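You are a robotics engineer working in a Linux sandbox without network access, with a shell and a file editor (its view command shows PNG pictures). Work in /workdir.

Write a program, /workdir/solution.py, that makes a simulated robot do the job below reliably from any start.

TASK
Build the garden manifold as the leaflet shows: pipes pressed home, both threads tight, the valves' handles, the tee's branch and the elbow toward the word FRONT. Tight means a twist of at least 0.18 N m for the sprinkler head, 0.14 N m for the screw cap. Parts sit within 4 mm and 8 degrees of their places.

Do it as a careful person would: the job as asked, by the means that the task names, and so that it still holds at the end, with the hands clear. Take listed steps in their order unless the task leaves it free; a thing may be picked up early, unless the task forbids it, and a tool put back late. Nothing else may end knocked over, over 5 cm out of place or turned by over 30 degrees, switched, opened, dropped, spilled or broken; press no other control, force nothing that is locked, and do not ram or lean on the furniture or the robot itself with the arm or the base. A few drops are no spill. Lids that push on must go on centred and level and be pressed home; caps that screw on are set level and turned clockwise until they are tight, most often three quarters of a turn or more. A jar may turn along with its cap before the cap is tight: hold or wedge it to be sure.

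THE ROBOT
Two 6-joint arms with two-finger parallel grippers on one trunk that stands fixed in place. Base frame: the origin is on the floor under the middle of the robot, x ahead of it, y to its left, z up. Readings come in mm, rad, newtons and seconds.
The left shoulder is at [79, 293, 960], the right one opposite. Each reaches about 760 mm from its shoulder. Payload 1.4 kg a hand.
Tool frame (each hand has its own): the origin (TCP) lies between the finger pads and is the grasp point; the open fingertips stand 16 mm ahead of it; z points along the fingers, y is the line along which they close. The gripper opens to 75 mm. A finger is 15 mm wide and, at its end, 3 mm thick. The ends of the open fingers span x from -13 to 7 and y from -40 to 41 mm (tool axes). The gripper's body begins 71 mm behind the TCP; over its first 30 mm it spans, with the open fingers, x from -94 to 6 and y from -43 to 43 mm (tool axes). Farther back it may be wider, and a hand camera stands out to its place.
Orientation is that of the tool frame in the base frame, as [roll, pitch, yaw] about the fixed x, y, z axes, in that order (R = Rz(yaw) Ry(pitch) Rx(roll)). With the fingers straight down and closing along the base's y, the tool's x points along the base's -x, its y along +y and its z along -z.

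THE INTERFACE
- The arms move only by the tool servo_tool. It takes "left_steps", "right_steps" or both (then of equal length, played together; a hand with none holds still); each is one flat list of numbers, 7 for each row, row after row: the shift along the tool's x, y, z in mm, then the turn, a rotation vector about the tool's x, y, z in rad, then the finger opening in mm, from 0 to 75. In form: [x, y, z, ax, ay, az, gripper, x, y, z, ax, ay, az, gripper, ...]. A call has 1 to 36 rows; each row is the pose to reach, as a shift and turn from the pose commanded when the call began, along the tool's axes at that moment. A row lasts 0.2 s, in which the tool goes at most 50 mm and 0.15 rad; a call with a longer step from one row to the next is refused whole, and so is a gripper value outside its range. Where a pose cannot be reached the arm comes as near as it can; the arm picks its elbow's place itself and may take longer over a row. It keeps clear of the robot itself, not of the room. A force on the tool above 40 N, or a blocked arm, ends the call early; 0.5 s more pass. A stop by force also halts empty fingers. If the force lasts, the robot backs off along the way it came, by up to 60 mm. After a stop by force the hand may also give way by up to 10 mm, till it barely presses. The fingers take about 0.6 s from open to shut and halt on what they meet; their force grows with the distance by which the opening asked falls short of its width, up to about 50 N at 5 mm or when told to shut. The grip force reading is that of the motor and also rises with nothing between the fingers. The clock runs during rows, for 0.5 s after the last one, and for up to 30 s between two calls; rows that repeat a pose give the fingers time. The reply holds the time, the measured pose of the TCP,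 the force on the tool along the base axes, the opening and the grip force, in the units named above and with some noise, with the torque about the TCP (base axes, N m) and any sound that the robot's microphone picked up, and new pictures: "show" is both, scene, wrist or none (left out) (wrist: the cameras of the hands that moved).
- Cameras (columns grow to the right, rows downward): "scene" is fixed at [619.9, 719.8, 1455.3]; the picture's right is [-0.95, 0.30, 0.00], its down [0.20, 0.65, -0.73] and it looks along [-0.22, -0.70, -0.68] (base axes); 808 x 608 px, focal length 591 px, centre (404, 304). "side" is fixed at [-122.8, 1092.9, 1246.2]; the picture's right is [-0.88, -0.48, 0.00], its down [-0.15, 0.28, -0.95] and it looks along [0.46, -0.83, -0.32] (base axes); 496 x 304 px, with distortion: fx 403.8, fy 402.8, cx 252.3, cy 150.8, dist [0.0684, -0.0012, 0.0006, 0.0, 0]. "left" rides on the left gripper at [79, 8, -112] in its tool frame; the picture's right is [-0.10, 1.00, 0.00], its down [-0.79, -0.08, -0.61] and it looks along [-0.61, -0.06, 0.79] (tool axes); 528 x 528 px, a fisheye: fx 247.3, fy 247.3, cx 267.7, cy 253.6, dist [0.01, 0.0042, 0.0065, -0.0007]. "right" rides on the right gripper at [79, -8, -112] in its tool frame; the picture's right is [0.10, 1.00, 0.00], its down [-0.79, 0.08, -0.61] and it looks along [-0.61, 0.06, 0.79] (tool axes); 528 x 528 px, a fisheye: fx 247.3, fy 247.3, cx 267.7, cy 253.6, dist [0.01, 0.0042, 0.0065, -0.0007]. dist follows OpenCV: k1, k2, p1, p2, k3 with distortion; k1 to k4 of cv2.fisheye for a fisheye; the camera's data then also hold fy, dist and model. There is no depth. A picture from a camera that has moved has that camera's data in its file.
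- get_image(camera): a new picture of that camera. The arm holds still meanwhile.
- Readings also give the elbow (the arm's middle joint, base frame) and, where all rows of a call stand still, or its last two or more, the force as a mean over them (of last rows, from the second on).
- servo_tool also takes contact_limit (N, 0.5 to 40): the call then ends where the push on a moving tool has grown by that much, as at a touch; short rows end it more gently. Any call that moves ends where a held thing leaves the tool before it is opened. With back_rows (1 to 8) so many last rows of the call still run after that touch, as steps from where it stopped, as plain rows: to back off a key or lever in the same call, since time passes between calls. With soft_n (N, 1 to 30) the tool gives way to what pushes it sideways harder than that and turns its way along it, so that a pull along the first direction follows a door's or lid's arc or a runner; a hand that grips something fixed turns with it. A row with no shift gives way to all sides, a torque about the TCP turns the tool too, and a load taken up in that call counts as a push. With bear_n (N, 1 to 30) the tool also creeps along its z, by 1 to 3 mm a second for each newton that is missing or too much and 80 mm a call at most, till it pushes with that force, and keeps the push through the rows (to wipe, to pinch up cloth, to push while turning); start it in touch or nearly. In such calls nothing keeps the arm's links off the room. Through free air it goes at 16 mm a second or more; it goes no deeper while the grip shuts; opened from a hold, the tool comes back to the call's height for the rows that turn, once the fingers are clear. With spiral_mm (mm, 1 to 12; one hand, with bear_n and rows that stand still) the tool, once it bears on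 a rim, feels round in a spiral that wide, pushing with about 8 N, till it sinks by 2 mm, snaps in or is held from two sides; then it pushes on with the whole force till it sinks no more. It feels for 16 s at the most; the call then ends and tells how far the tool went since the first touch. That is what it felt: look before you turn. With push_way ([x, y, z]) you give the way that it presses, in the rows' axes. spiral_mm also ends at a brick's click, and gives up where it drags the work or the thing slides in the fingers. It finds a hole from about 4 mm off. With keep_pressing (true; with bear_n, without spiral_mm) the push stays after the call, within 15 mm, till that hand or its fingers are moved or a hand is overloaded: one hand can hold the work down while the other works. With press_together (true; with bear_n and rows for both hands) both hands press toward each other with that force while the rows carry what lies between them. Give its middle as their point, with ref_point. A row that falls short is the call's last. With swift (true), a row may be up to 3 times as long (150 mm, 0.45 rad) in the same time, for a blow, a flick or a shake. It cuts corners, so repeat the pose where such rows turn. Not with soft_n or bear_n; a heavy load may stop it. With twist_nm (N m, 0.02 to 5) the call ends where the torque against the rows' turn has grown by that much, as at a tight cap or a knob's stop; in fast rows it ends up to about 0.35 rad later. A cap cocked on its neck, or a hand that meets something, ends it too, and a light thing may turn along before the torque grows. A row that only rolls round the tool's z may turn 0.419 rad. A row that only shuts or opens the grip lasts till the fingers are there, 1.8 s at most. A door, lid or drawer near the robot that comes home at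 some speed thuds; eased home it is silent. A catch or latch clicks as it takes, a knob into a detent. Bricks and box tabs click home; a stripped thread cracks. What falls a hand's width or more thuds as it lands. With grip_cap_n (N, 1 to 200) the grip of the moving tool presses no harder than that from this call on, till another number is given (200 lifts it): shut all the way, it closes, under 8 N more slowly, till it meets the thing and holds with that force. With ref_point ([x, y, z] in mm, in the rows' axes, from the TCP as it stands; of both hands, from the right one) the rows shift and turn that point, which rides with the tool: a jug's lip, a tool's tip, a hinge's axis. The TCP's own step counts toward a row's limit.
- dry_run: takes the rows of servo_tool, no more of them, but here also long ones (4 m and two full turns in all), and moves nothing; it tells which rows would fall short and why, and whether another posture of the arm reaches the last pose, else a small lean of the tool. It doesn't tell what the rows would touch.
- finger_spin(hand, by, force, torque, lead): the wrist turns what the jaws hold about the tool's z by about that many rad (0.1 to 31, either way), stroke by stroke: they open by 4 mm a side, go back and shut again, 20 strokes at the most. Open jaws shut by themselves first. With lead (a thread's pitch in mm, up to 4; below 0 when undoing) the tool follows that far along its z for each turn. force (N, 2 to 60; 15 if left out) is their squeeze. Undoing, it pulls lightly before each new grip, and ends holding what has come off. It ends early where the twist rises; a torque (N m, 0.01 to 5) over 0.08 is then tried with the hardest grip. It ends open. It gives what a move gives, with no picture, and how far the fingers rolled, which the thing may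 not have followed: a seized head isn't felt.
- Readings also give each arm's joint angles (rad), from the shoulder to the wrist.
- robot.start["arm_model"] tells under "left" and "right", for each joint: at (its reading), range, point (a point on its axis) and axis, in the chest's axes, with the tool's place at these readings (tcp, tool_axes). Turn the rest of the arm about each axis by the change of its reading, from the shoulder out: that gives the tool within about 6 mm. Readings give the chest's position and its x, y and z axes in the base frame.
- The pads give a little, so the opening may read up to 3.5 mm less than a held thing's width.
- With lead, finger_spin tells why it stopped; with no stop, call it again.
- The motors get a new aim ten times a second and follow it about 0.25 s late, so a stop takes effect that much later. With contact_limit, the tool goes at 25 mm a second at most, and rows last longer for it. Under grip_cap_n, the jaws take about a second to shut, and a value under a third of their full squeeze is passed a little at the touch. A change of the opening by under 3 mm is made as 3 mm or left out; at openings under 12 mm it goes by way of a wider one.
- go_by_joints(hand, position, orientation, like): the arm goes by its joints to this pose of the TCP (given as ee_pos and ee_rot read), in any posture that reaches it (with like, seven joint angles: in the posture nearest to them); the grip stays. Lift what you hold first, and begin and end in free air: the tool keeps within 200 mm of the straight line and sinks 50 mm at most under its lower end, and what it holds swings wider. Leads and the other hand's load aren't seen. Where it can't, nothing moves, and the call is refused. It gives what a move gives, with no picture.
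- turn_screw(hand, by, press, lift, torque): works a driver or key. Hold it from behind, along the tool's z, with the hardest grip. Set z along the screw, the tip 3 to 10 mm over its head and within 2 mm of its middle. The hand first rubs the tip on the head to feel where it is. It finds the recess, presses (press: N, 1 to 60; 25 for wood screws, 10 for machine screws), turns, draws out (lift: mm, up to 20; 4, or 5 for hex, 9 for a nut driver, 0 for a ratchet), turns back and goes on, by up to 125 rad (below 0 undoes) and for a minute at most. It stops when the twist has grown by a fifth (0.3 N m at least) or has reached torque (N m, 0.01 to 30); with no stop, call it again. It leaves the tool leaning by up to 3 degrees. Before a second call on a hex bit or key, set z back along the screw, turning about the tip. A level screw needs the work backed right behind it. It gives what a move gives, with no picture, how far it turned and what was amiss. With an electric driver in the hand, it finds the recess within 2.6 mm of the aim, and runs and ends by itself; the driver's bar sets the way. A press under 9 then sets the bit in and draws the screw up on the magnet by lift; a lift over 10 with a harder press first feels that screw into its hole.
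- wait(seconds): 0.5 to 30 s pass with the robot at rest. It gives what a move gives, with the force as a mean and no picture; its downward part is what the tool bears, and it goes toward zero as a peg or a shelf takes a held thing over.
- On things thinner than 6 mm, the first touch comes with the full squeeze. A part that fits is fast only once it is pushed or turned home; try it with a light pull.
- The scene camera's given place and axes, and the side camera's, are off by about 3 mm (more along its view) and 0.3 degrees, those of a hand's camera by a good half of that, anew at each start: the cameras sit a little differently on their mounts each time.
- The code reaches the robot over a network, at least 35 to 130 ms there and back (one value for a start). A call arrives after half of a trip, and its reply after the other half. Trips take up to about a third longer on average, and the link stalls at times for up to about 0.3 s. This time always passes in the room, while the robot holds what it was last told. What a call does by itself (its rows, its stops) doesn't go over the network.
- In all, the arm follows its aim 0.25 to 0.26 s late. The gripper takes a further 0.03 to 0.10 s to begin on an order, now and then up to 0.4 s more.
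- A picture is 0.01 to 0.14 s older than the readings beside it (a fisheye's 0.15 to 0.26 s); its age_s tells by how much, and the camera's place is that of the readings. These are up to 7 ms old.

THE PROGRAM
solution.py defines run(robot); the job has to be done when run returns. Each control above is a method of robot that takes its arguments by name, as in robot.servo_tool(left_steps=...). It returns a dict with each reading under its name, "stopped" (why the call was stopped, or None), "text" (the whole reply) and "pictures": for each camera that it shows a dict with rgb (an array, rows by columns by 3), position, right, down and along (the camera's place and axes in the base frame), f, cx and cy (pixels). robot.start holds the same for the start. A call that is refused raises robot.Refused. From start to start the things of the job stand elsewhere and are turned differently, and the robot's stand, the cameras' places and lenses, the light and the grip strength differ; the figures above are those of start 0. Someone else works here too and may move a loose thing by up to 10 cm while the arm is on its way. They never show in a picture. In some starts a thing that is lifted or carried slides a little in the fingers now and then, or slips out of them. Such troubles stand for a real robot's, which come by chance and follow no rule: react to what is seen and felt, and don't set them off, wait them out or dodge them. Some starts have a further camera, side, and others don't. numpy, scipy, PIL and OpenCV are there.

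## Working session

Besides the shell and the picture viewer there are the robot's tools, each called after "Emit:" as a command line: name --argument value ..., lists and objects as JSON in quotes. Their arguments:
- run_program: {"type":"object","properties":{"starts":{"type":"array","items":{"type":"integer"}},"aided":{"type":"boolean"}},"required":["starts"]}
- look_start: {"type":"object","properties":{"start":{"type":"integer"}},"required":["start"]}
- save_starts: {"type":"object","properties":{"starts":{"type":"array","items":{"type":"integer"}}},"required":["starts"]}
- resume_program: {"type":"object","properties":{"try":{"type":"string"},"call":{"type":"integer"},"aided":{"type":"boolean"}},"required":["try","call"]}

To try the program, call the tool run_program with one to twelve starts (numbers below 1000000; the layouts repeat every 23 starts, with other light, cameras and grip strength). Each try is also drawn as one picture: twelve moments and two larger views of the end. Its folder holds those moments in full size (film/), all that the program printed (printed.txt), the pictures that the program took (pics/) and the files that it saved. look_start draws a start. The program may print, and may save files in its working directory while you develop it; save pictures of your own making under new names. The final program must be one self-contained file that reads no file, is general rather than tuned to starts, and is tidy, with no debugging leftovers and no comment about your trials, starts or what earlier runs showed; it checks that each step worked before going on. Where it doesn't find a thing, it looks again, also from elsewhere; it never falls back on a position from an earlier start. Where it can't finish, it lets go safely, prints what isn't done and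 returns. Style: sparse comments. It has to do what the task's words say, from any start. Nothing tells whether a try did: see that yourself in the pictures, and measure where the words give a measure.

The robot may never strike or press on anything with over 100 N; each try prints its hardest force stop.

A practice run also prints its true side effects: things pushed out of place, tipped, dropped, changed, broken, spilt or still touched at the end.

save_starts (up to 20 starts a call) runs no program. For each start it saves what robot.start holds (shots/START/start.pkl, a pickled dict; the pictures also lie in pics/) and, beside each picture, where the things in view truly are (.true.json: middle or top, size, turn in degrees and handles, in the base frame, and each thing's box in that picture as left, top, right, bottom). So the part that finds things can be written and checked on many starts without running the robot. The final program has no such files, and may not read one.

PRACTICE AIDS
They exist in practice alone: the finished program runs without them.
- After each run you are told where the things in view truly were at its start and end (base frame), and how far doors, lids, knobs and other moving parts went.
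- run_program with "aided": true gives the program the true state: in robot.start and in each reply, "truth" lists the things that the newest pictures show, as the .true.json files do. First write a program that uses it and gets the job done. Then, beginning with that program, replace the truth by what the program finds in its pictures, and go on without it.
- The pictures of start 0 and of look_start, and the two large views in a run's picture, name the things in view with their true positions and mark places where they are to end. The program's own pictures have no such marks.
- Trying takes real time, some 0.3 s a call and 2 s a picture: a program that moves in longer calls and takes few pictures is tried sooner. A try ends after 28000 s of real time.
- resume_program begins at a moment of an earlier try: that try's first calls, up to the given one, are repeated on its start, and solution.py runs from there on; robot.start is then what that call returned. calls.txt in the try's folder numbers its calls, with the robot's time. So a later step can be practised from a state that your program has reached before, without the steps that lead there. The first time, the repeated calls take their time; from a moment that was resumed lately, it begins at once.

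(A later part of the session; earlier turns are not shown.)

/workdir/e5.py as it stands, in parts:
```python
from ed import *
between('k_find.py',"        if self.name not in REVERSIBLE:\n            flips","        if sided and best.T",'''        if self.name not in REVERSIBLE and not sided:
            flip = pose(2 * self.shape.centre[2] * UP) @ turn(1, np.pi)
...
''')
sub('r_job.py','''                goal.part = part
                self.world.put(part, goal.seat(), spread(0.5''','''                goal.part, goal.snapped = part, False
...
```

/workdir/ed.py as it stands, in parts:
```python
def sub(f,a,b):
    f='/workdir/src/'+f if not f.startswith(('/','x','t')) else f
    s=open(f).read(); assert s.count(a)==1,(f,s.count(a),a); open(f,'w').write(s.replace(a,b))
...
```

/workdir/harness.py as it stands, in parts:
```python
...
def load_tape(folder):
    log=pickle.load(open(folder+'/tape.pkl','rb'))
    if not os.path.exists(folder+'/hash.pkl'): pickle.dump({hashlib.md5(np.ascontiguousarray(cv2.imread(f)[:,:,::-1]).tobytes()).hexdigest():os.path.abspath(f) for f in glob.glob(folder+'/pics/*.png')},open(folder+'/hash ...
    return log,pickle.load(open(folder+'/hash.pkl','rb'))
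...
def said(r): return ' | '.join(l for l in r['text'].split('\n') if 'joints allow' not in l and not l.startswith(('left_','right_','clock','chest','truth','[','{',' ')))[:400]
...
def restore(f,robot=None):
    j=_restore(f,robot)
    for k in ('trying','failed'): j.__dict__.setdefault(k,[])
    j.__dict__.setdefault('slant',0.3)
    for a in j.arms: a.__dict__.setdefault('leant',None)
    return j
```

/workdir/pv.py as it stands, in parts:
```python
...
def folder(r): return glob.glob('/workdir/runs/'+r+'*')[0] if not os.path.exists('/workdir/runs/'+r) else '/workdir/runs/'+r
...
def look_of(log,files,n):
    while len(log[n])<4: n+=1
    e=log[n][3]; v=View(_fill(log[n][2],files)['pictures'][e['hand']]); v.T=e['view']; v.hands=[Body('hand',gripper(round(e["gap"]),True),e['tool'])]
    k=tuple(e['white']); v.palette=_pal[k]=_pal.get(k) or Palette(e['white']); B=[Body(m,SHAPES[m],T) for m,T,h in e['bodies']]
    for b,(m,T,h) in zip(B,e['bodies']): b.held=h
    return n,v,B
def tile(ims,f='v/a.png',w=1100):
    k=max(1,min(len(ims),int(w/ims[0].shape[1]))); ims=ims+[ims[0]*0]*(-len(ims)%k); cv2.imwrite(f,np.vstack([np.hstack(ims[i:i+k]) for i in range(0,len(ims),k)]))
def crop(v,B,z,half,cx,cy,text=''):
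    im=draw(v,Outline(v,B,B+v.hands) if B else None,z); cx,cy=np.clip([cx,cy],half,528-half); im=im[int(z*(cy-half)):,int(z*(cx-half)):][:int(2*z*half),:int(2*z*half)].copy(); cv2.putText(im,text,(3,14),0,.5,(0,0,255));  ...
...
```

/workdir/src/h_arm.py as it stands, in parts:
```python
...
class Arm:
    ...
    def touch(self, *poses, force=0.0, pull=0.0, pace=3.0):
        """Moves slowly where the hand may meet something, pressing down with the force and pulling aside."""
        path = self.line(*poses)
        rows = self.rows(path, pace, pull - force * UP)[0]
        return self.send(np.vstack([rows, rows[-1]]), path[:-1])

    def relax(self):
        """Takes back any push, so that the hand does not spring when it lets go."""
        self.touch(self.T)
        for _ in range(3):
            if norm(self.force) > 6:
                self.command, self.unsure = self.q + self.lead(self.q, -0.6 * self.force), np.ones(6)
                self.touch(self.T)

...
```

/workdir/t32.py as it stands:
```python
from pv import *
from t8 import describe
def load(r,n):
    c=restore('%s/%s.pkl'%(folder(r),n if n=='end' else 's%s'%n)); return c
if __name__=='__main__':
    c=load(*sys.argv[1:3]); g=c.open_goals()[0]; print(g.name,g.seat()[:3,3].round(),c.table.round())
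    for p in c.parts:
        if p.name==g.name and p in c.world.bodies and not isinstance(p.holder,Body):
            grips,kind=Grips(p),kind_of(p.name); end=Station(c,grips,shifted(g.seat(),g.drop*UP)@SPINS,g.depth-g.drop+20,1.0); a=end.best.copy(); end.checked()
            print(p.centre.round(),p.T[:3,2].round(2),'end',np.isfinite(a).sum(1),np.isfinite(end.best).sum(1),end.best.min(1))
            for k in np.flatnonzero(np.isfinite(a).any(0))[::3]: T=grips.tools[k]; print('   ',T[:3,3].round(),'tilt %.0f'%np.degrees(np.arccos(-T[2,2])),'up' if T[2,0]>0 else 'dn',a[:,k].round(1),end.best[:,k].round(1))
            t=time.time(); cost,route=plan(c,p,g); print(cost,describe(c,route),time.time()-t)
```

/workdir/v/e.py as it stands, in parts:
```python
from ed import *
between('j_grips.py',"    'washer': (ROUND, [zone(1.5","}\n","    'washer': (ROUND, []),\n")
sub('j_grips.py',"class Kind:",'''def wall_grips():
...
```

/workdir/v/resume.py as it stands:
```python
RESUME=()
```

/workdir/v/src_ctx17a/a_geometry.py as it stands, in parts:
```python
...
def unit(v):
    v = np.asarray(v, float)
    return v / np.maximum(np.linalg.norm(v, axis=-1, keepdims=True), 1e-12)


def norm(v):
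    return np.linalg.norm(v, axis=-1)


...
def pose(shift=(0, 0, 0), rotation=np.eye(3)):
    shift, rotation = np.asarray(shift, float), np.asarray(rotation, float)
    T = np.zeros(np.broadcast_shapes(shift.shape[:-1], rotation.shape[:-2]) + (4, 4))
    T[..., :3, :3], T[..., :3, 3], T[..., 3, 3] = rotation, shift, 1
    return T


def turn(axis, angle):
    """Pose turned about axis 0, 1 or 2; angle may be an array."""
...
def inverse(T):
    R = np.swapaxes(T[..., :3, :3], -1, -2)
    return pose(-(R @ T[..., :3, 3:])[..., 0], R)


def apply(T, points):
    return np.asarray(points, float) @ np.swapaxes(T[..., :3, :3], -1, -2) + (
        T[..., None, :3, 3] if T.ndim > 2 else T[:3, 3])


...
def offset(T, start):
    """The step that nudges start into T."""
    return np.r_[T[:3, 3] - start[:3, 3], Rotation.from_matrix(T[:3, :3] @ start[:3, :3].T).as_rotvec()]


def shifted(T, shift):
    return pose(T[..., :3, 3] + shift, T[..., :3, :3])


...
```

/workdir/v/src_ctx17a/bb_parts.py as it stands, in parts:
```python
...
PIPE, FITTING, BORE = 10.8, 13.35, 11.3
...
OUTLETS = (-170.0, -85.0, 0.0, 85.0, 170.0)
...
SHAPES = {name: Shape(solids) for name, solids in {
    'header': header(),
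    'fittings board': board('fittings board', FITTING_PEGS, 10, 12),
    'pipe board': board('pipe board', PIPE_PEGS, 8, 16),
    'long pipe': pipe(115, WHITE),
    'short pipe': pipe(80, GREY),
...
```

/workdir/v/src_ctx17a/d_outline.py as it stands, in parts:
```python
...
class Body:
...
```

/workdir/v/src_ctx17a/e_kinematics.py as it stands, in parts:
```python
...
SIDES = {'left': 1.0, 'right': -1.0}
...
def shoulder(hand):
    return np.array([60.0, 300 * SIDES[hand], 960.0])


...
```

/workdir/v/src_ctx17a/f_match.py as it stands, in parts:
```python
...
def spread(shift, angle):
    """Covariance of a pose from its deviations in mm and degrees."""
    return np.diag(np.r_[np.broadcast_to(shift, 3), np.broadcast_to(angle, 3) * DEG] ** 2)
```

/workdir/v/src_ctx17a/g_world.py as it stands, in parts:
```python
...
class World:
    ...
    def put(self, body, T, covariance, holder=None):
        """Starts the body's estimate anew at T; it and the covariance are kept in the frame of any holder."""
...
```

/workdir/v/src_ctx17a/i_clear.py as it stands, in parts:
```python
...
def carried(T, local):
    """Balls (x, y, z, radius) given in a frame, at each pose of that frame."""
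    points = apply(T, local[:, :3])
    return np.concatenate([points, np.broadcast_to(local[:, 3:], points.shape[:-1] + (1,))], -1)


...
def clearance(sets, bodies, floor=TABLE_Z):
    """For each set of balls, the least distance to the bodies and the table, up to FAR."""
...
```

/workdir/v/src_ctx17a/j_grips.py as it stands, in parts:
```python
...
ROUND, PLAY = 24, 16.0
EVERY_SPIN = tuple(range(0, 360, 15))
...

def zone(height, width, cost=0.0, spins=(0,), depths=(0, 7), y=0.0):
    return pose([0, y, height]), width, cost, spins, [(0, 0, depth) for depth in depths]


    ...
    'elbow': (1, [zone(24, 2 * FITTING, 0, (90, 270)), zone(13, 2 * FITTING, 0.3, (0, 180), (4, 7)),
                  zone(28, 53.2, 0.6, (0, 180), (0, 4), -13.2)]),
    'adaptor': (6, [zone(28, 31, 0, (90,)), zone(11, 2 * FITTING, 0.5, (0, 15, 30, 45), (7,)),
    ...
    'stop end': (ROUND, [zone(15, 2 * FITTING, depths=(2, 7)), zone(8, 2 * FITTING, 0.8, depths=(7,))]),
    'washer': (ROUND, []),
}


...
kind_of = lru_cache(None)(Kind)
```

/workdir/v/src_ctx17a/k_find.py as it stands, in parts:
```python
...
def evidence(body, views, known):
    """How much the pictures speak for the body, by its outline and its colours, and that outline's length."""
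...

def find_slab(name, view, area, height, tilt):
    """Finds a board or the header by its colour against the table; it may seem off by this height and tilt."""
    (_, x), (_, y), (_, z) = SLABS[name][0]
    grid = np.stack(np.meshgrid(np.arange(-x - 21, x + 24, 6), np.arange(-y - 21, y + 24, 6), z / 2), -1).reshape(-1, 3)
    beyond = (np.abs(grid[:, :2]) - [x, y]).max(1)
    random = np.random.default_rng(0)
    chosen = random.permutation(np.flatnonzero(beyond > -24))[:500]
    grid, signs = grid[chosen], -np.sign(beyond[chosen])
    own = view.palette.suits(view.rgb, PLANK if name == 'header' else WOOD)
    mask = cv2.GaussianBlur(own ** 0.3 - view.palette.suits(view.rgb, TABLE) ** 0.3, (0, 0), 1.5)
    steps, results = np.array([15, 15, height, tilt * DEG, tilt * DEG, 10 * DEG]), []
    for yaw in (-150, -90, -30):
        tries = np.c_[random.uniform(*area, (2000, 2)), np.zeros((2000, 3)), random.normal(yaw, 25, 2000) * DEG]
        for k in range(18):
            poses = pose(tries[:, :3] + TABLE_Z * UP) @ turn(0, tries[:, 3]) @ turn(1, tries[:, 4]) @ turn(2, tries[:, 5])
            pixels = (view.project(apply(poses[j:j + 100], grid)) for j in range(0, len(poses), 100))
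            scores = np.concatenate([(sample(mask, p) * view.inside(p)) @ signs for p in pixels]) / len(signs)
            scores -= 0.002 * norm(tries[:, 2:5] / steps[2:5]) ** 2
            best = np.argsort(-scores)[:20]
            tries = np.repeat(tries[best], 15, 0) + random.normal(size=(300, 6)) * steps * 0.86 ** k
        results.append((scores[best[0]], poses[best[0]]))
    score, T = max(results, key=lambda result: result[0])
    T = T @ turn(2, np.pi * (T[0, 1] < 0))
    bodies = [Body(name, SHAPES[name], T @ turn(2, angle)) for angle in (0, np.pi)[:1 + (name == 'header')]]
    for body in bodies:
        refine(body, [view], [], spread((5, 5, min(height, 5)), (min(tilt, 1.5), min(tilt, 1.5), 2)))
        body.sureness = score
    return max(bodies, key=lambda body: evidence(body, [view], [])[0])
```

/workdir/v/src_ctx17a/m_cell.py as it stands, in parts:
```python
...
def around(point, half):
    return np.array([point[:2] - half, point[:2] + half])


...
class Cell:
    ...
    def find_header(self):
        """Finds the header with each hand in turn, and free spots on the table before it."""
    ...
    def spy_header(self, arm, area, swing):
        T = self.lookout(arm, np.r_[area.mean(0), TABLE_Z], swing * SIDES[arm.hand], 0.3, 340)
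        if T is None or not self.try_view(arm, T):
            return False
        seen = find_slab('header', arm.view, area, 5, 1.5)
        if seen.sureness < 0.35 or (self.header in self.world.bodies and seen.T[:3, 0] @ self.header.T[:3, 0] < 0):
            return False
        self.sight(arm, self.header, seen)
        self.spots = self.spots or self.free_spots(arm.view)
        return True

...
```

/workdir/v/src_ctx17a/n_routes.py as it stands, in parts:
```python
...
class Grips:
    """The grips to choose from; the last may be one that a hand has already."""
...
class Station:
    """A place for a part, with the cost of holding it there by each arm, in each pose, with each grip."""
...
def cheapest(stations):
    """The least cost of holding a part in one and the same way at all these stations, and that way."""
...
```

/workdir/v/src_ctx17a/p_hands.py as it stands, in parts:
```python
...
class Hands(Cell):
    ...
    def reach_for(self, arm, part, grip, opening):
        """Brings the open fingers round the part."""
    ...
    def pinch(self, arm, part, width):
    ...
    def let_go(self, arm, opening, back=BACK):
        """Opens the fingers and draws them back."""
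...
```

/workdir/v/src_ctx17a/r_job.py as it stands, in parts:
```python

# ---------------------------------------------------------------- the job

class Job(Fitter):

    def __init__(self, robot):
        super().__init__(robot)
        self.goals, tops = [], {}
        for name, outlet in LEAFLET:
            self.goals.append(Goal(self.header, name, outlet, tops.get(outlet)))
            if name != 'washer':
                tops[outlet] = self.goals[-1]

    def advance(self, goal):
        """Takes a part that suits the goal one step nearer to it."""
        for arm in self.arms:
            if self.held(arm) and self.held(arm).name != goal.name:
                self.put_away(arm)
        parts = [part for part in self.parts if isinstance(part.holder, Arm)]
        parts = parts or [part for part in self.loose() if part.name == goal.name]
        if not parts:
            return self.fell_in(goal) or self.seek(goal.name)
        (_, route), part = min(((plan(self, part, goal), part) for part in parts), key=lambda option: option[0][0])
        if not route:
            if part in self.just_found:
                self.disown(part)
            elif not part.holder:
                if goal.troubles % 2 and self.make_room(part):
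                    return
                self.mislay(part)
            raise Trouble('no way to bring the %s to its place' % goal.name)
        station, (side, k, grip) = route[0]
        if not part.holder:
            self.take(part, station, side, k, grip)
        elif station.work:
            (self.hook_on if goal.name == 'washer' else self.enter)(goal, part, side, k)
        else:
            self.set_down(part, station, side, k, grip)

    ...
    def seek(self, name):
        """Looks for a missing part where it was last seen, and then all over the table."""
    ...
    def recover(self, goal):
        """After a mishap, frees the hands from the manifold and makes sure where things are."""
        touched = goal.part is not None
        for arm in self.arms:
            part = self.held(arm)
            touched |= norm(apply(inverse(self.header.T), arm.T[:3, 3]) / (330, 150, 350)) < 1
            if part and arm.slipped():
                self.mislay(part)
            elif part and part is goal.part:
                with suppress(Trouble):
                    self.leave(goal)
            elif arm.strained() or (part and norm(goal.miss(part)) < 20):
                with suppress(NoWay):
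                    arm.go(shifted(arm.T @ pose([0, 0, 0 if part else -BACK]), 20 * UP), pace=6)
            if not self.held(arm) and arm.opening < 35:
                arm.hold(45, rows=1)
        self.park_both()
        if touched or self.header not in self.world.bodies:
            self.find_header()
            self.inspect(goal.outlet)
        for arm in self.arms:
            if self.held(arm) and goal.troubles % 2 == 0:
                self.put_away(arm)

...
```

```bash
cd /workdir; cat > e2.py <<'EOF'
from ed import *
sub('j_grips.py','''depths=(0, 7), y=0.0):
    return pose([0, y, height]), width''','''depths=(0, 7), x=0.0, y=0.0):
    return pose([x, y, height]), width''')
sub('j_grips.py',"(0, 180), (0, 4), -13.2)]),","(0, 180), (0, 4), y=-13.2)]),")
sub('j_grips.py',"""    'washer': (ROUND, []),
""","""    'washer': (ROUND, []),
    'header': (1, [zone(62, 2 * FITTING, 0, EVERY_SPIN[::2], (4,), x=OUTLETS[0])]),
""")
sub('r_job.py','''        self.goals, tops = [], {}
''','''        self.goals, self.berths, tops = [], [], {}
''')
sub('r_job.py','''    def advance(self, goal):
        """Takes a part that suits the goal one step nearer to it."""
''','''    def berth(self):
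        """A pose for the header, close to where it stands, in which both hands get at the sprinkler's outlet."""
        header, skin = self.header, kind_of('header').skin
        x, y, yaw = (a.ravel() for a in np.meshgrid(*[np.arange(-36, 37, 9)] * 2, np.radians(np.arange(-20, 21, 5))))
        poses = shifted(header.T @ turn(2, yaw), np.c_[x, y, 0 * x])
        reach = np.max([norm(apply(poses, [FIRST_OUTLET])[:, 0, :2] - shoulder(hand)[:2]) for hand in SIDES], 0)
        costs = np.maximum(reach, 665) + 0.15 * np.hypot(x, y) + 45 * np.abs(yaw) + 15 * (x ** 2 + y ** 2 + yaw ** 2 > 0)
        obstacles = self.obstacles(header)
        spare = [min(clearance(carried(header.T, skin), [body], -np.inf) - 1, 10 if body not in self.parts else 24) for body in obstacles]
        for k in np.argsort(costs):
            hull = carried(poses[k], skin)
            if (np.hypot(x[k], y[k]) < 39 and hull[:, 0].min() > self.table[0, 0] + 20
                    and all(clearance(hull, [body], -np.inf) > gap for body, gap in zip(obstacles, spare))):
                return poses[k]
        return header.T

    def draw_header(self, berth):
        """Slides the header there by the first outlet."""
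        header, grips = self.header, Grips(self.header)
        if norm(apply(berth - header.T, FIRST_OUTLET)) < 15:
            return
        stations = [Station(self, grips, T[None]) for T in (header.T, berth)]
        cost, (side, _, g) = cheapest(stations)
        if np.isinf(cost):
            return
        arm, grip, width = self.arms[side], grips.tools[g], grips.widths[g]
        self.reach_for(arm, header, grip, width + PLAY)
        self.pinch(arm, header, width)
        aim = berth @ inverse(header.T) @ arm.T
        try:
            for force in (0, 2, 4, 6, 9, 12):
                way = (aim - arm.T)[:3, 3] * [1, 1, 0]
                if norm(way) > 5 and not arm.touch(aim, pull=force * unit(way), pace=5):
                    break
        finally:
            self.world.put(header, shifted(berth, (arm.T - aim)[:3, 3] * [1, 1, 0]), spread((3, 3, 0.3), (0.15, 0.15, 4)))
            self.world.P[np.ix_(header.slots, header.slots)] += 0
            arm.relax()
            self.let_go(arm, width + PLAY)
        self.find_header()

    def advance(self, goal):
        """Takes a part that suits the goal one step nearer to it."""
        if self.berths:
            return self.draw_header(self.berths.pop())
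''')
sub('r_job.py','''            self.world.P[np.ix_(header.slots, header.slots)] += 0
''','')
sub('r_job.py','''            with suppress(Trouble):
                self.seek(name)
''','''            with suppress(Trouble):
                self.seek(name)
        self.berths = [self.berth()] * 2
''')
sub('r_job.py','''# ---------------------------------------------------------------- the job
''','''# ---------------------------------------------------------------- the job

FIRST_OUTLET = (OUTLETS[0], 0, 0)

''')
EOF
python e2.py; ./mk.sh harness.py v/resume.py trace.py; for r in 184 188 191 192 197 200 205; do ls runs/035_start$r/s*.pkl | sed 's/.*\/s//;s/.pkl//' | sort -n | head -3 | tr '\n' ' '; echo; done; cat mk.sh; sed -n 1,200p trace.py
```

```text
26 35 82 
31 38 52 
27 34 43 
25 33 44 
61 71 177 
26 35 86 
25 32 42 
#!/bin/bash
# mk.sh experiment.py : solution.py = src + experiment
cat src/*.py > solution.py; for f in "$@"; do echo >> solution.py; echo >> solution.py; cat $f >> solution.py; done
python -c "import ast;ast.parse(open('solution.py').read())"
import sys
NAMES={'manifold header':'header','threaded adaptor':'adaptor','rubber washer':'washer','blue-handled stop valve':'blue valve','red-handled stop valve':'red valve','banded tee':'tee','spout elbow':'elbow'}
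TR={'goal':None,'job':None,'tape':None,'part':None,'depth':0}
def _f(v,n=1): return '('+' '.join('%.*f'%(n,x) for x in v)+')'
def _truth(name,near=None):
    T=[t for t in TR['tape'].last.get('truth') or [] if NAMES.get(t['name'],t['name'])==name]
    if not T: return ''
    t=min(T,key=lambda t:norm(np.array(t['centre'])-near))
    return ' T%s t%s y%s'%(_f(np.array(t['centre'])-near),t['tilt'],t['yaw'])
def _wrap(cls,name,show=None):
    f=getattr(cls,name)
    def g(self,*a,**k):
        print('%s>%s #%d t=%.0f'%(' '*TR['depth'],name,TR['tape'].n,TR['tape'].last['clock']),show(self,*a,**k) if show else ''); TR['depth']+=1
        try: return f(self,*a,**k)
        except Trouble as e:
            if not hasattr(e,'told'): print('!!TROUBLE',name,TR['tape'].n,e); e.told=1
            raise
        finally: TR['depth']-=1
    setattr(cls,name,g)
def _ti(self,*a): Exception.__init__(self,*a); print('  (raised: %s)'%a[0]) if not isinstance(self,NoWay) else None
Trouble.__init__=_ti
def _set(key,v): TR[key]=v; return ''
def _how(c,part,st,side,k,g):
    T=st.poses[k]@st.grips.tools[g]; TR['part']=part
    return '%s %s at%s axis%s tilt%d reach%d grip%s cost%.1f play%d'%(part.name,'LR'[side],_f(st.poses[k][:3,3],0),_f(st.poses[k][:3,2]),np.degrees(np.arccos(-T[2,2])),norm(T[:2,3]-shoulder(c.arms[side].hand)[:2]),_f(st.grips.tools[g][:3,3],0),st.cost[side,k,g],st.play[side,k,g])
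_wrap(Job,'install',lambda s,g:_set('goal',g)+_set('job',s)+'== '+g.name)
_wrap(Job,'grab',_how); _wrap(Job,'set_down',_how)
for _n in ('find_boards','find_header','enter','hook_on','press_home','screw_tight','seat_washer','regain','recover','seek','leave','regrip','withdraw','inspect','put_away'):
    if hasattr(Job,_n): _wrap(Job,_n)
def _sw(c,goal,st,worth,sweep):
    TR['part']=goal.part
    return 'worth %.1f steps %d '%(worth,sweep[3])+_how(c,goal.part,st,*sweep[:3]) if sweep else ''
_wrap(Job,'tighten',_sw)
_wrap(Job,'reach_for',lambda s,arm,part,grip,o:(_set('part',part)+'hold %s tilt%d'%(arm.hand,np.degrees(np.arccos(-(part.T@grip)[2,2]))) if part.name=='adaptor' and part.holder else ''))
_ff=Job.find_fitted
def _ff2(self,goal,views):
    r=_ff(self,goal,views); p=goal.part; t,l=evidence(p,views,[b for b in self.world.bodies if b is not p]); print('   fitted',p.name,r,'sure %d'%(100*t/(l+40)),'miss',_f(goal.miss(p)),'askew %.1f'%np.degrees(goal.askew(p)),_truth(p.name,p.centre),'|',_truth('header',self.header.centre)); return r
Job.find_fitted=_ff2
_search=Job.search
def _s(self,parts,area):
    t=time.process_time(); print('>search',TR['tape'].n,[p.name for p in parts],np.array(area).round().tolist()); r=_search(self,parts,area)
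    print('  searched %.0fs'%(time.process_time()-t),TR['tape'].n,'missing',[p.name for p in r],'; '.join('%s%s%s'%(p.name[:5],_f(p.centre,0),'' if p.T[2,2]>.99 else _f(p.T[:3,2])) for p in parts if p not in r)); return r
Job.search=_s
_find=find
def find(*a):
    r=_find(*a); print('   find',' '.join('%s%s%d'%(b.name[:5],_f(b.centre[:2],0),100*b.sureness) for b in r)); return r
_lk=Job.likeliest
def _lk2(self,arm,part,e,views):
    s,b=_lk(self,arm,part,e,views); now=_sure(self,part,*views)
    if s>now and apart(b,part)>3: print('   likeliest %.2f vs %.2f (%d) apart %.0f'%(s,now,len(views),apart(b,part)),_truth(part.name,part.centre),'->',_truth(part.name,b.centre))
    return s,b
Job.likeliest=_lk2
_sure=Job.sureness
def _su(self,b,*v):
    r=_sure(self,b,*v); print('      sure %s %d (%d)'%(b.name,100*r,len(v))); return r
_sb=Job.stand_by
def _sb2(self,arm,part,*b):
    t=time.process_time(); _sb(self,arm,part,*b); o=self.other(arm)
    print('   standby %.1fs'%(time.process_time()-t),'dist %.0f angle %.0f'%(norm(o.camera()[:3,3]-part.centre),np.degrees(angle_between(o.camera()[:3,3]-part.centre,arm.camera()[:3,3]-part.centre))) if self.watcher else 'NONE')
Job.stand_by=_sb2
_go=Arm.go
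def _go2(self,*p,**k): TR['aim']=p[-1]; return _go(self,*p,**k)
Arm.go=_go2
Job.sureness=_su
_send=Arm.send
def _sd(self,commands,passed=(),opening=None,look=False,**o):
    r=_send(self,commands,passed,opening,look,**o); tape=TR['tape']; fr=sys._getframe(1); names=[]
    while fr and len(names)<2:
        if fr.f_code.co_name not in ('follow','go','move','hold','g','_sd','look','send'): names.append(fr.f_code.co_name+(str(fr.f_locals['force']) if fr.f_code.co_name=='pulse' else ''))
        fr=fr.f_back
    s='    %d%s %s g%.1f F%s Tz%.2f'%(tape.n,self.hand[0],'<'.join(names),self.gap,_f(self.force,0),self.torque[2]); p,g=TR['part'],TR['goal']
    if p is not None and g and p in self.world.bodies:
        m=g.miss(p)
        if norm(m)<60: s+=' miss'+_f(m)+' lean%.1f'%np.degrees(angle_between(p.T[:3,2],UP))+(' askew%.1f'%np.degrees(g.askew(p)) if HOLDS[p.name][0]==1 else '')
        if isinstance(p.holder,Arm) and look: s+=' hand'+_f(apply(inverse(p.holder.T),p.centre))
        if look: s+=' s%d'%(100*self.support.get(p,(0,0))[0])+_truth(p.name,p.centre)
        if look and norm(m)<60: s+=' |%d'%(100*self.support.get(g.parent,(0,0))[0])+_truth('header',g.header.centre)
    if TR.get('aim') is not None and names[0] in ('let_go','tighten'): s+=' land'+_f((self.T-TR['aim'])[:3,3],0)
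    TR['aim']=None
    if tape.log[tape.n][2].get('heard'): s+=' HEARD %s'%tape.last['heard']
    if self.stopped: s+=' STOP '+str(self.stopped)[:110]
    print(s); return r
Arm.send=_sd
_obs=World.observe
def _ob(self,arm,view,*a,**k):
    r=_obs(self,arm,view,*a,**k); t=TR['tape']; t.log[t.n][3:]=[dict(hand=arm.hand,view=view.T,tool=arm.T,gap=arm.gap,white=arm.palette.white,bodies=[(b.name,b.T,b.holder is arm) for b in self.bodies])]; return r
World.observe=_ob
def _snap(name):
    f=getattr(Job,name)
    def g(self,*a,**k): snapshot(self,'s%d.pkl'%TR['tape'].n); return f(self,*a,**k)
    setattr(Job,name,g)
for _n in ('advance','press_home','screw_tight','seat_washer'): _snap(_n)
if RESUME:
    def _init(self,robot):
        self.__dict__=restore('%s/s%d.pkl'%RESUME,robot).__dict__; TR['part']=next((p for p in self.parts if isinstance(p.holder,Arm)),None)
    Job.__init__=_init; Job.survey=lambda self:None
_inst=Job.install
def _i(self,goal):
    if TR['tape'].last['clock']>globals().get('CLOCK',3900): raise TapeEnd
    try: _inst(self,goal)
    except Trouble as e:
        if not globals().get('SKIP'): raise
        print('!!SKIPPED',goal.name,goal.outlet,e); TR.setdefault('skipped',[]).append(goal.name)
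        self.goals=[g for g in self.goals if g.outlet!=goal.outlet or g.done]
        with suppress(Trouble): self.recover(goal)
Job.install=_i
_build=Job.build
def _b(self):
    goals=self.goals; self.goals=goals[:globals().get('UPTO',99)]
    try: _build(self)
    finally: self.goals=goals; snapshot(self,'end.pkl')
Job.build=_b
_run=run
def run(robot):
    if 'SPECIAL' in globals() and SPECIAL(robot): return
    robot=TR['tape']=Tape(robot,*RESUME[1:]); out=sys.stdout; sys.stdout=open('out.txt','w',buffering=1); t=time.process_time()
    prof=None
    if any(os.getcwd().endswith(str(s)) for s in globals().get('PROFILE',())): import cProfile; prof=cProfile.Profile(time.process_time); prof.enable()
    try: _run(robot)
    except TapeEnd: pass
    except Exception: traceback.print_exc(file=sys.stdout); print('CRASH',file=out)
    if prof: prof.disable(); prof.dump_stats('prof.out')
    print('END calls',robot.n,'clock',robot.last['clock'],'cpu %.0f'%(time.process_time()-t),'rss',__import__('resource').getrusage(0).ru_maxrss//1000); sys.stdout=out; robot.save(); print('troubles',[(g.name,g.troubles) for g in TR['job'].goals if g.troubles] if TR['job'] else None,'skipped',TR.get('skipped'),'open',[g.name for g in TR['job'].goals if not g.done] if TR['job'] else None)
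```

```bash
cd /workdir; sed -i "s/    j.__dict__.setdefault('slant',0.3)/    j.__dict__.setdefault('slant',0.3); j.__dict__.setdefault('berths',[])/" harness.py; sed -i "s/'inspect','put_away')/'inspect','put_away','draw_header')/" trace.py; ./mk.sh harness.py v/resume.py trace.py; cat > t72.py <<'EOF'
from t32 import *
import re
seen=set()
for d in sorted(glob.glob('runs/03[345]_*'),reverse=True):
    s=int(d.split('start')[1])%23
    if s in seen: continue
    seen.add(s); n=min(int(re.findall(r's(\d+).pkl',f)[0]) for f in glob.glob(d+'/s[0-9]*.pkl'))
    try: c=load(d[5:],n)
    except Exception as e: print(d,e); continue
    t=time.time(); B=c.berth(); h=c.header; r=lambda T:max(norm(apply(T,FIRST_OUTLET)[:2]-shoulder(x)[:2]) for x in SIDES); o=offset(B,h.T)
    m=''
    if norm(apply(B-h.T,FIRST_OUTLET))>=15:
        g=Grips(h); st=[Station(c,g,T[None]) for T in (h.T,B)]; cost,(side,_,k)=cheapest(st); T=h.T@g.tools[k]; m='cost %.1f %s z%s y%s at %s'%(cost,'LR'[side],T[:3,2].round(2),T[:3,1].round(2),T[:3,3].round())
    print(s,d[5:],'r %.0f -> %.0f'%(r(h.T),r(B)),o[:2].round(),'%.0f deg'%np.degrees(o[5]),m,'%.1fs'%(time.time()-t))
EOF
python t72.py
```

```text
21 035_start205 r 564 -> 564 [0. 0.] 0 deg  1.6s
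19 035_start203 r 530 -> 530 [0. 0.] 0 deg  0.0s
17 035_start201 r 544 -> 544 [0. 0.] 0 deg  0.0s
16 035_start200 r 698 -> 661 [-18. -18.] 5 deg cost 0.5 L z[ 0.22 -0.13 -0.97] y[ 0.5   0.86 -0.  ] at [566. 179. 786.] 0.1s
15 035_start199 r 549 -> 575 [36.  0.] 0 deg cost 0.4 R z[ 0.23  0.1  -0.97] y[-0.39  0.92  0.  ] at [444. -93. 786.] 0.1s
13 035_start197 r 741 -> 693 [-27. -27.] 5 deg cost 0.4 L z[ 0.25  0.   -0.97] y[-0.  1. -0.] at [527. 275. 786.] 0.3s
12 035_start196 r 590 -> 590 [0. 0.] 0 deg  0.0s
9 035_start193 r 620 -> 620 [0. 0.] 0 deg  0.0s
8 035_start192 r 749 -> 680 [-27. -18.] 20 deg cost 0.4 L z[ 0.26 -0.03 -0.97] y[ 0.1  1.  -0. ] at [523. 288. 786.] 0.1s
7 035_start191 r 705 -> 668 [-27. -27.] 0 deg cost 0.3 L z[ 0.13  0.   -0.99] y[0. 1. 0.] at [442. 292. 786.] 0.1s
4 035_start188 r 705 -> 660 [-27.  -9.] 10 deg cost 0.4 L z[ 0.25 -0.   -0.97] y[0.02 1.   0.  ] at [533. 223. 786.] 0.1s
0 035_start184 r 723 -> 693 [-18.  -9.] 5 deg cost 0.5 L z[ 0.26  0.   -0.97] y[-0.  1.  0.] at [561. 220. 786.] 0.3s
22 034_start183 r 636 -> 636 [0. 0.] 0 deg  0.0s
20 034_start181 r 646 -> 646 [0. 0.] 0 deg  0.0s
18 034_start179 r 684 -> 684 [0. 0.] 0 deg  0.0s
11 034_start172 r 693 -> 663 [-18.  -9.] 5 deg cost 0.5 L z[ 0.33 -0.18 -0.92] y[ 0.48  0.88 -0.  ] at [565. 174. 785.] 0.1s
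6 034_start167 r 546 -> 546 [0. 0.] 0 deg  0.0s
5 034_start166 r 656 -> 656 [0. 0.] 0 deg  0.0s
3 034_start164 r 667 -> 667 [0. 0.] 0 deg  0.0s
1 034_start162 r 699 -> 665 [-18. -18.] 5 deg cost 0.4 L z[ 0.25 -0.03 -0.97] y[ 0.1   0.99 -0.  ] at [511. 233. 786.] 0.1s
```

```bash
cd /workdir; python - <<'EOF'
from ed import *
sub('r_job.py','''        obstacles = self.obstacles(header)
        spare = [min(clearance(carried(header.T, skin), [body], -np.inf) - 1, 10 if body not in self.parts else 24) for body in obstacles]
        for k in np.argsort(costs):
            hull = carried(poses[k], skin)
            if (np.hypot(x[k], y[k]) < 39 and hull[:, 0].min() > self.table[0, 0] + 20
                    and all(clearance(hull, [body], -np.inf) > gap for body, gap in zip(obstacles, spare))):
                return poses[k]
        return header.T
''','''        obstacles = self.obstacles(header)

        def gaps(T):
            hull = carried(T, skin)
            return np.array([min(hull[:, 0].min() - self.table[0, 0], 20)]
                            + [min(clearance(hull, [body], -np.inf), 24 if body in self.parts else 10) for body in obstacles])

        spare = gaps(header.T) - 1
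        return next(poses[k] for k in np.argsort(costs) if np.hypot(x[k], y[k]) < 39 and (gaps(poses[k]) > spare).all())
''')
EOF
./mk.sh harness.py v/resume.py trace.py; python t72.py | cut -c1-70 | grep -v "0. 0."; cat pv.py; ./lg.sh 035_start192 492 504 | cut -c1-200
```

```text
16 035_start200 r 698 -> 661 [-18. -18.] 5 deg cost 0.5 L z[ 0.22 -0.1
13 035_start197 r 741 -> 693 [-27. -27.] 5 deg cost 0.4 L z[ 0.25  0. 
8 035_start192 r 749 -> 680 [-27. -18.] 20 deg cost 0.4 L z[ 0.26 -0.0
7 035_start191 r 705 -> 668 [-27. -27.] 0 deg cost 0.3 L z[ 0.13  0.  
4 035_start188 r 705 -> 666 [-18.  -9.] 10 deg cost 0.4 L z[ 0.25 -0. 
0 035_start184 r 723 -> 664 [-27.  -9.] 15 deg cost 0.4 L z[ 0.22 -0.1
11 034_start172 r 693 -> 663 [-18.  -9.] 5 deg cost 0.5 L z[ 0.33 -0.1
1 034_start162 r 699 -> 665 [-18. -18.] 5 deg cost 0.4 L z[ 0.25 -0.03
# pv.py run call[,call..] [zoom half cx cy] : wrist pictures of these calls; O=0 leaves out the overlay
from dv2 import *
exec(open('/workdir/harness.py').read())
def folder(r): return glob.glob('/workdir/runs/'+r+'*')[0] if not os.path.exists('/workdir/runs/'+r) else '/workdir/runs/'+r
_pal={}
def look_of(log,files,n):
    while len(log[n])<4: n+=1
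    e=log[n][3]; v=View(_fill(log[n][2],files)['pictures'][e['hand']]); v.T=e['view']; v.hands=[Body('hand',gripper(round(e["gap"]),True),e['tool'])]
    k=tuple(e['white']); v.palette=_pal[k]=_pal.get(k) or Palette(e['white']); B=[Body(m,SHAPES[m],T) for m,T,h in e['bodies']]
    for b,(m,T,h) in zip(B,e['bodies']): b.held=h
    return n,v,B
def tile(ims,f='v/a.png',w=1100):
    k=max(1,min(len(ims),int(w/ims[0].shape[1]))); ims=ims+[ims[0]*0]*(-len(ims)%k); cv2.imwrite(f,np.vstack([np.hstack(ims[i:i+k]) for i in range(0,len(ims),k)]))
def crop(v,B,z,half,cx,cy,text=''):
    im=draw(v,Outline(v,B,B+v.hands) if B else None,z); cx,cy=np.clip([cx,cy],half,528-half); im=im[int(z*(cy-half)):,int(z*(cx-half)):][:int(2*z*half),:int(2*z*half)].copy(); cv2.putText(im,text,(3,14),0,.5,(0,0,255)); return im
if __name__=='__main__':
    log,files=load_tape(folder(sys.argv[1])); z,half,cx,cy=[float(x) for x in (sys.argv[3:]+['2','80','267','220'][len(sys.argv)-3:])]; ims=[]
    for n in map(int,sys.argv[2].split(',')):
        n,v,B=look_of(log,files,n); ims.append(crop(v,B*(os.environ.get('O')!='0'),z,half,cx,cy,str(n)))
    tile(ims)
492l travel<try_view g74.8 F(-1 1 -1) Tz-0.05 miss(0.0 -0.2 -5.6) lean0.8 s68 T(-2.6 -0.6 0.7) t0 y-12.0 |54 T(0.6 -0.3 0.7) t0 y-95.0
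fitted sprinkler head True sure 53 miss (-0.1 0.0 -5.7) askew 0.0  T(-2.4 -0.9 0.8) t0 y-12.0 |  T(0.6 -0.3 0.7) t0 y-95.0
>screw_tight #492 t=1218 
(raised: no way to hold the adaptor and turn the sprinkler head)
!!TROUBLE screw_tight 492 no way to hold the adaptor and turn the sprinkler head
>recover #492 t=1218 
493l travel<park g74.8 F(1 1 1) Tz0.01 miss(-0.1 0.0 -5.7) lean0.6
>find_header #493 t=1232 
494l travel<try_view g74.8 F(-0 -1 2) Tz0.04
>inspect #494 t=1238 
495l travel<try_view g74.8 F(-2 1 0) Tz0.01 miss(-0.0 0.0 -5.7) lean0.9 s70 T(-2.3 0.1 0.4) t0 y-12.0 |64 T(1.1 0.5 0.6) t0 y-95.0
496l travel<try_view g74.8 F(-2 1 -0) Tz-0.04 miss(0.1 -0.1 -5.7) lean0.7 s70 T(-2.5 -0.3 0.6) t0 y-12.0 |49 T(0.8 -0.0 0.7) t0 y-95.0
fitted sprinkler head True sure 54 miss (-0.1 0.0 -5.8) askew 0.0  T(-2.2 -0.4 0.7) t0 y-12.0 |  T(0.8 -0.0 0.7) t0 y-95.0
>screw_tight #496 t=1248 
(raised: no way to hold the adaptor and turn the sprinkler head)
!!TROUBLE screw_tight 496 no way to hold the adaptor and turn the sprinkler head
>recover #496 t=1248 
497l travel<park g74.8 F(1 1 0) Tz0.01 miss(-0.1 0.0 -5.8) lean0.6
>find_header #497 t=1266 
498l travel<try_view g74.8 F(-1 0 0) Tz0.03
>inspect #498 t=1271 
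499l travel<try_view g74.8 F(0 -1 0) Tz0.03 miss(-0.1 -0.1 -5.8) lean0.5 s3 T(13.8 8.6 0.6) t0 y-12.0 |3 T(2.6 9.1 1.3) t0 y-95.0
500l travel<try_view g74.8 F(-2 0 -1) Tz-0.02 miss(-0.0 -0.2 -5.9) lean0.6 s18 T(13.3 8.5 0.6) t0 y-12.0 |6 T(1.6 8.7 1.3) t0 y-95.0
fitted sprinkler head False sure -18 miss (-0.0 -0.2 -5.9) askew 0.0  T(13.3 8.5 0.6) t0 y-12.0 |  T(1.6 8.7 1.3) t0 y-95.0
fitted washer False sure -24 miss (0.2 -0.1 -14.1) askew -0.0  T(13.0 8.1 0.7) t0 y-41.0 |  T(1.6 8.7 1.3) t0 y-95.0
fitted adaptor False sure -19 miss (0.3 0.3 -23.4) askew 0.0  T(13.0 8.0 0.4) t0 y28.0 |  T(1.6 8.7 1.3) t0 y-95.0
>install #500 t=1283 == adaptor
>inspect #500 t=1283 
501l travel<try_view g74.8 F(-1 0 1) Tz0.06
502l travel<try_view g74.8 F(-1 1 0) Tz0.02
fitted adaptor False sure -7 miss (0.2 -0.4 -23.0) askew -0.0  T(11.5 6.8 0.7) t0 y28.0 |  T(1.4 7.3 1.1) t0 y-95.0
>seek #502 t=1293 
>search 502 ['adaptor'] [[376.0, 141.0], [646.0, 411.0]]
503l travel<try_view g74.8 F(-1 -1 1) Tz-0.02
504l travel<try_view g74.8 F(-0 -0 -0) Tz-0.01
```

```bash
cd /workdir; python - <<'EOF'
from ed import *
sub('k_find.py','def find_slab(name, view, area, height, tilt):','def find_slab(name, view, area, height, tilt, last=()):')
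sub('k_find.py','''    bodies = [Body(name, SHAPES[name], T @ turn(2, angle)) for angle in (0, np.pi)[:1 + (name == 'header')]]
''','''    poses = [T @ turn(2, angle) @ pose([x, 0, 0]) for angle in (0, np.pi) for x in (0, -10, 10)] if name == 'header' else [T]
    bodies = [Body(name, SHAPES[name], T) for T in [*poses, *last]]
''')
sub('m_cell.py',"seen = find_slab('header', arm.view, area, 5, 1.5)","seen = find_slab('header', arm.view, area, 5, 1.5, [self.header.T] * (self.header.slots is not None))")
EOF
./mk.sh harness.py v/resume.py trace.py; cat > t73.py <<'EOF'
from pv import *
log,files=load_tape(folder('035_start192')); last=[b for b in look_of(log,files,496)[2] if b.name=='header'][0].T
n,v,B=look_of(log,files,498); print(last[:3,3].round(1),np.degrees(np.arctan2(last[1,0],last[0,0])))
import builtins
for L in ([],[last]):
    t=time.time(); b=find_slab('header',v,around(last[:3,3],110),5,1.5,L); print(offset(b.T,last)[:3].round(1),np.degrees(offset(b.T,last)[3:]).round(1),b.sureness,evidence(b,[v],[]),time.time()-t)
tile([crop(v,[b],2,264,264,264)])
EOF
python t73.py
```

```text
[506.7 115.1 719.8] -95.78344430025737
[-1.4 -0.2 -0.7] [0.3 1.6 0.4] 0.3768062449279246 (np.float64(503.80596362696883), np.float64(1475.9399353998149)) 1.9978516101837158
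[-1.4 -0.2 -0.7] [0.3 1.6 0.4] 0.3768062449279246 (np.float64(503.80596362696883), np.float64(1475.9399353998149)) 2.059622287750244
```

View /workdir/v/a.png

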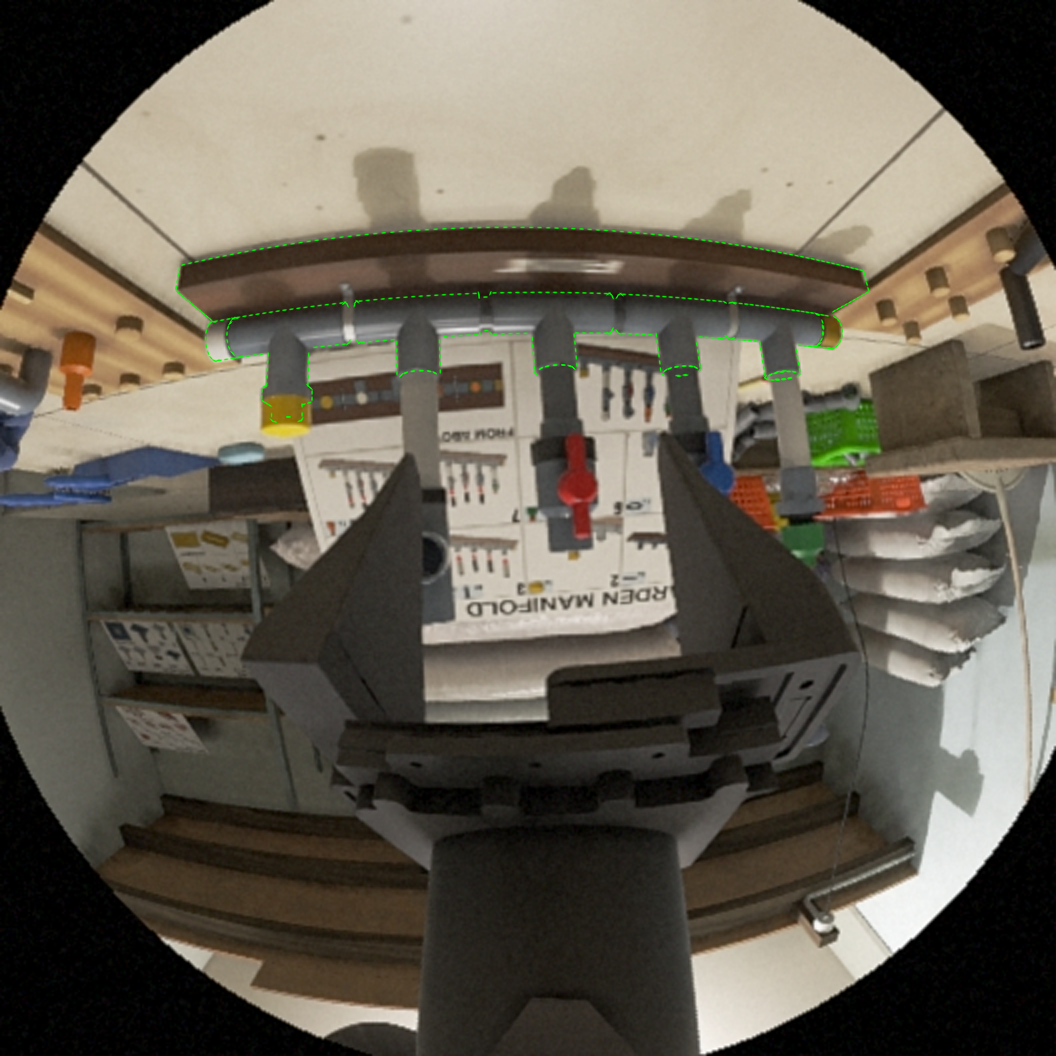

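```bash
cd /workdir; for r in runs/034* runs/035*; do echo -n "${r#runs/} "; awk '/>install.*== elbow/{f=1} f&&/>press_home/{print prev; exit} /askew/{prev=$0}' $r/out.txt | grep -o "askew[-0-9.]*" | tr '\n' ' '; echo -n " | regrips: "; awk '/>install.*== elbow/{f=1} f&&/>regrip/{n++} f&&/>install/{i++} END{print n+0, "installs", i}' $r/out.txt; done
```

```text
034_start162 askew30.0  | regrips: 1 installs 2
034_start164 askew-0.0  | regrips: 0 installs 2
034_start166 askew-0.0  | regrips: 0 installs 2
034_start167 askew-0.0  | regrips: 0 installs 2
034_start172 askew-0.1  | regrips: 0 installs 1
034_start173 askew0.1  | regrips: 1 installs 3
034_start177 askew15.0  | regrips: 1 installs 2
034_start179 askew-0.1  | regrips: 0 installs 2
034_start181 askew-0.0  | regrips: 1 installs 3
034_start183 askew-0.0  | regrips: 0 installs 2
035_start184 askew44.8  | regrips: 3 installs 4
035_start188 askew15.0  | regrips: 0 installs 2
035_start191 askew15.0  | regrips: 13 installs 4
035_start192 askew45.0  | regrips: 2 installs 3
035_start193 askew-0.1  | regrips: 0 installs 2
035_start196 askew119.9  | regrips: 14 installs 9
035_start197 askew30.1  | regrips: 1 installs 2
035_start199 askew0.1  | regrips: 0 installs 2
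035_start200 askew60.4  | regrips: 5 installs 6
035_start201 askew0.3  | regrips: 0 installs 2
035_start203 askew0.1  | regrips: 0 installs 2
035_start205 askew0.0  | regrips: 0 installs 2
```

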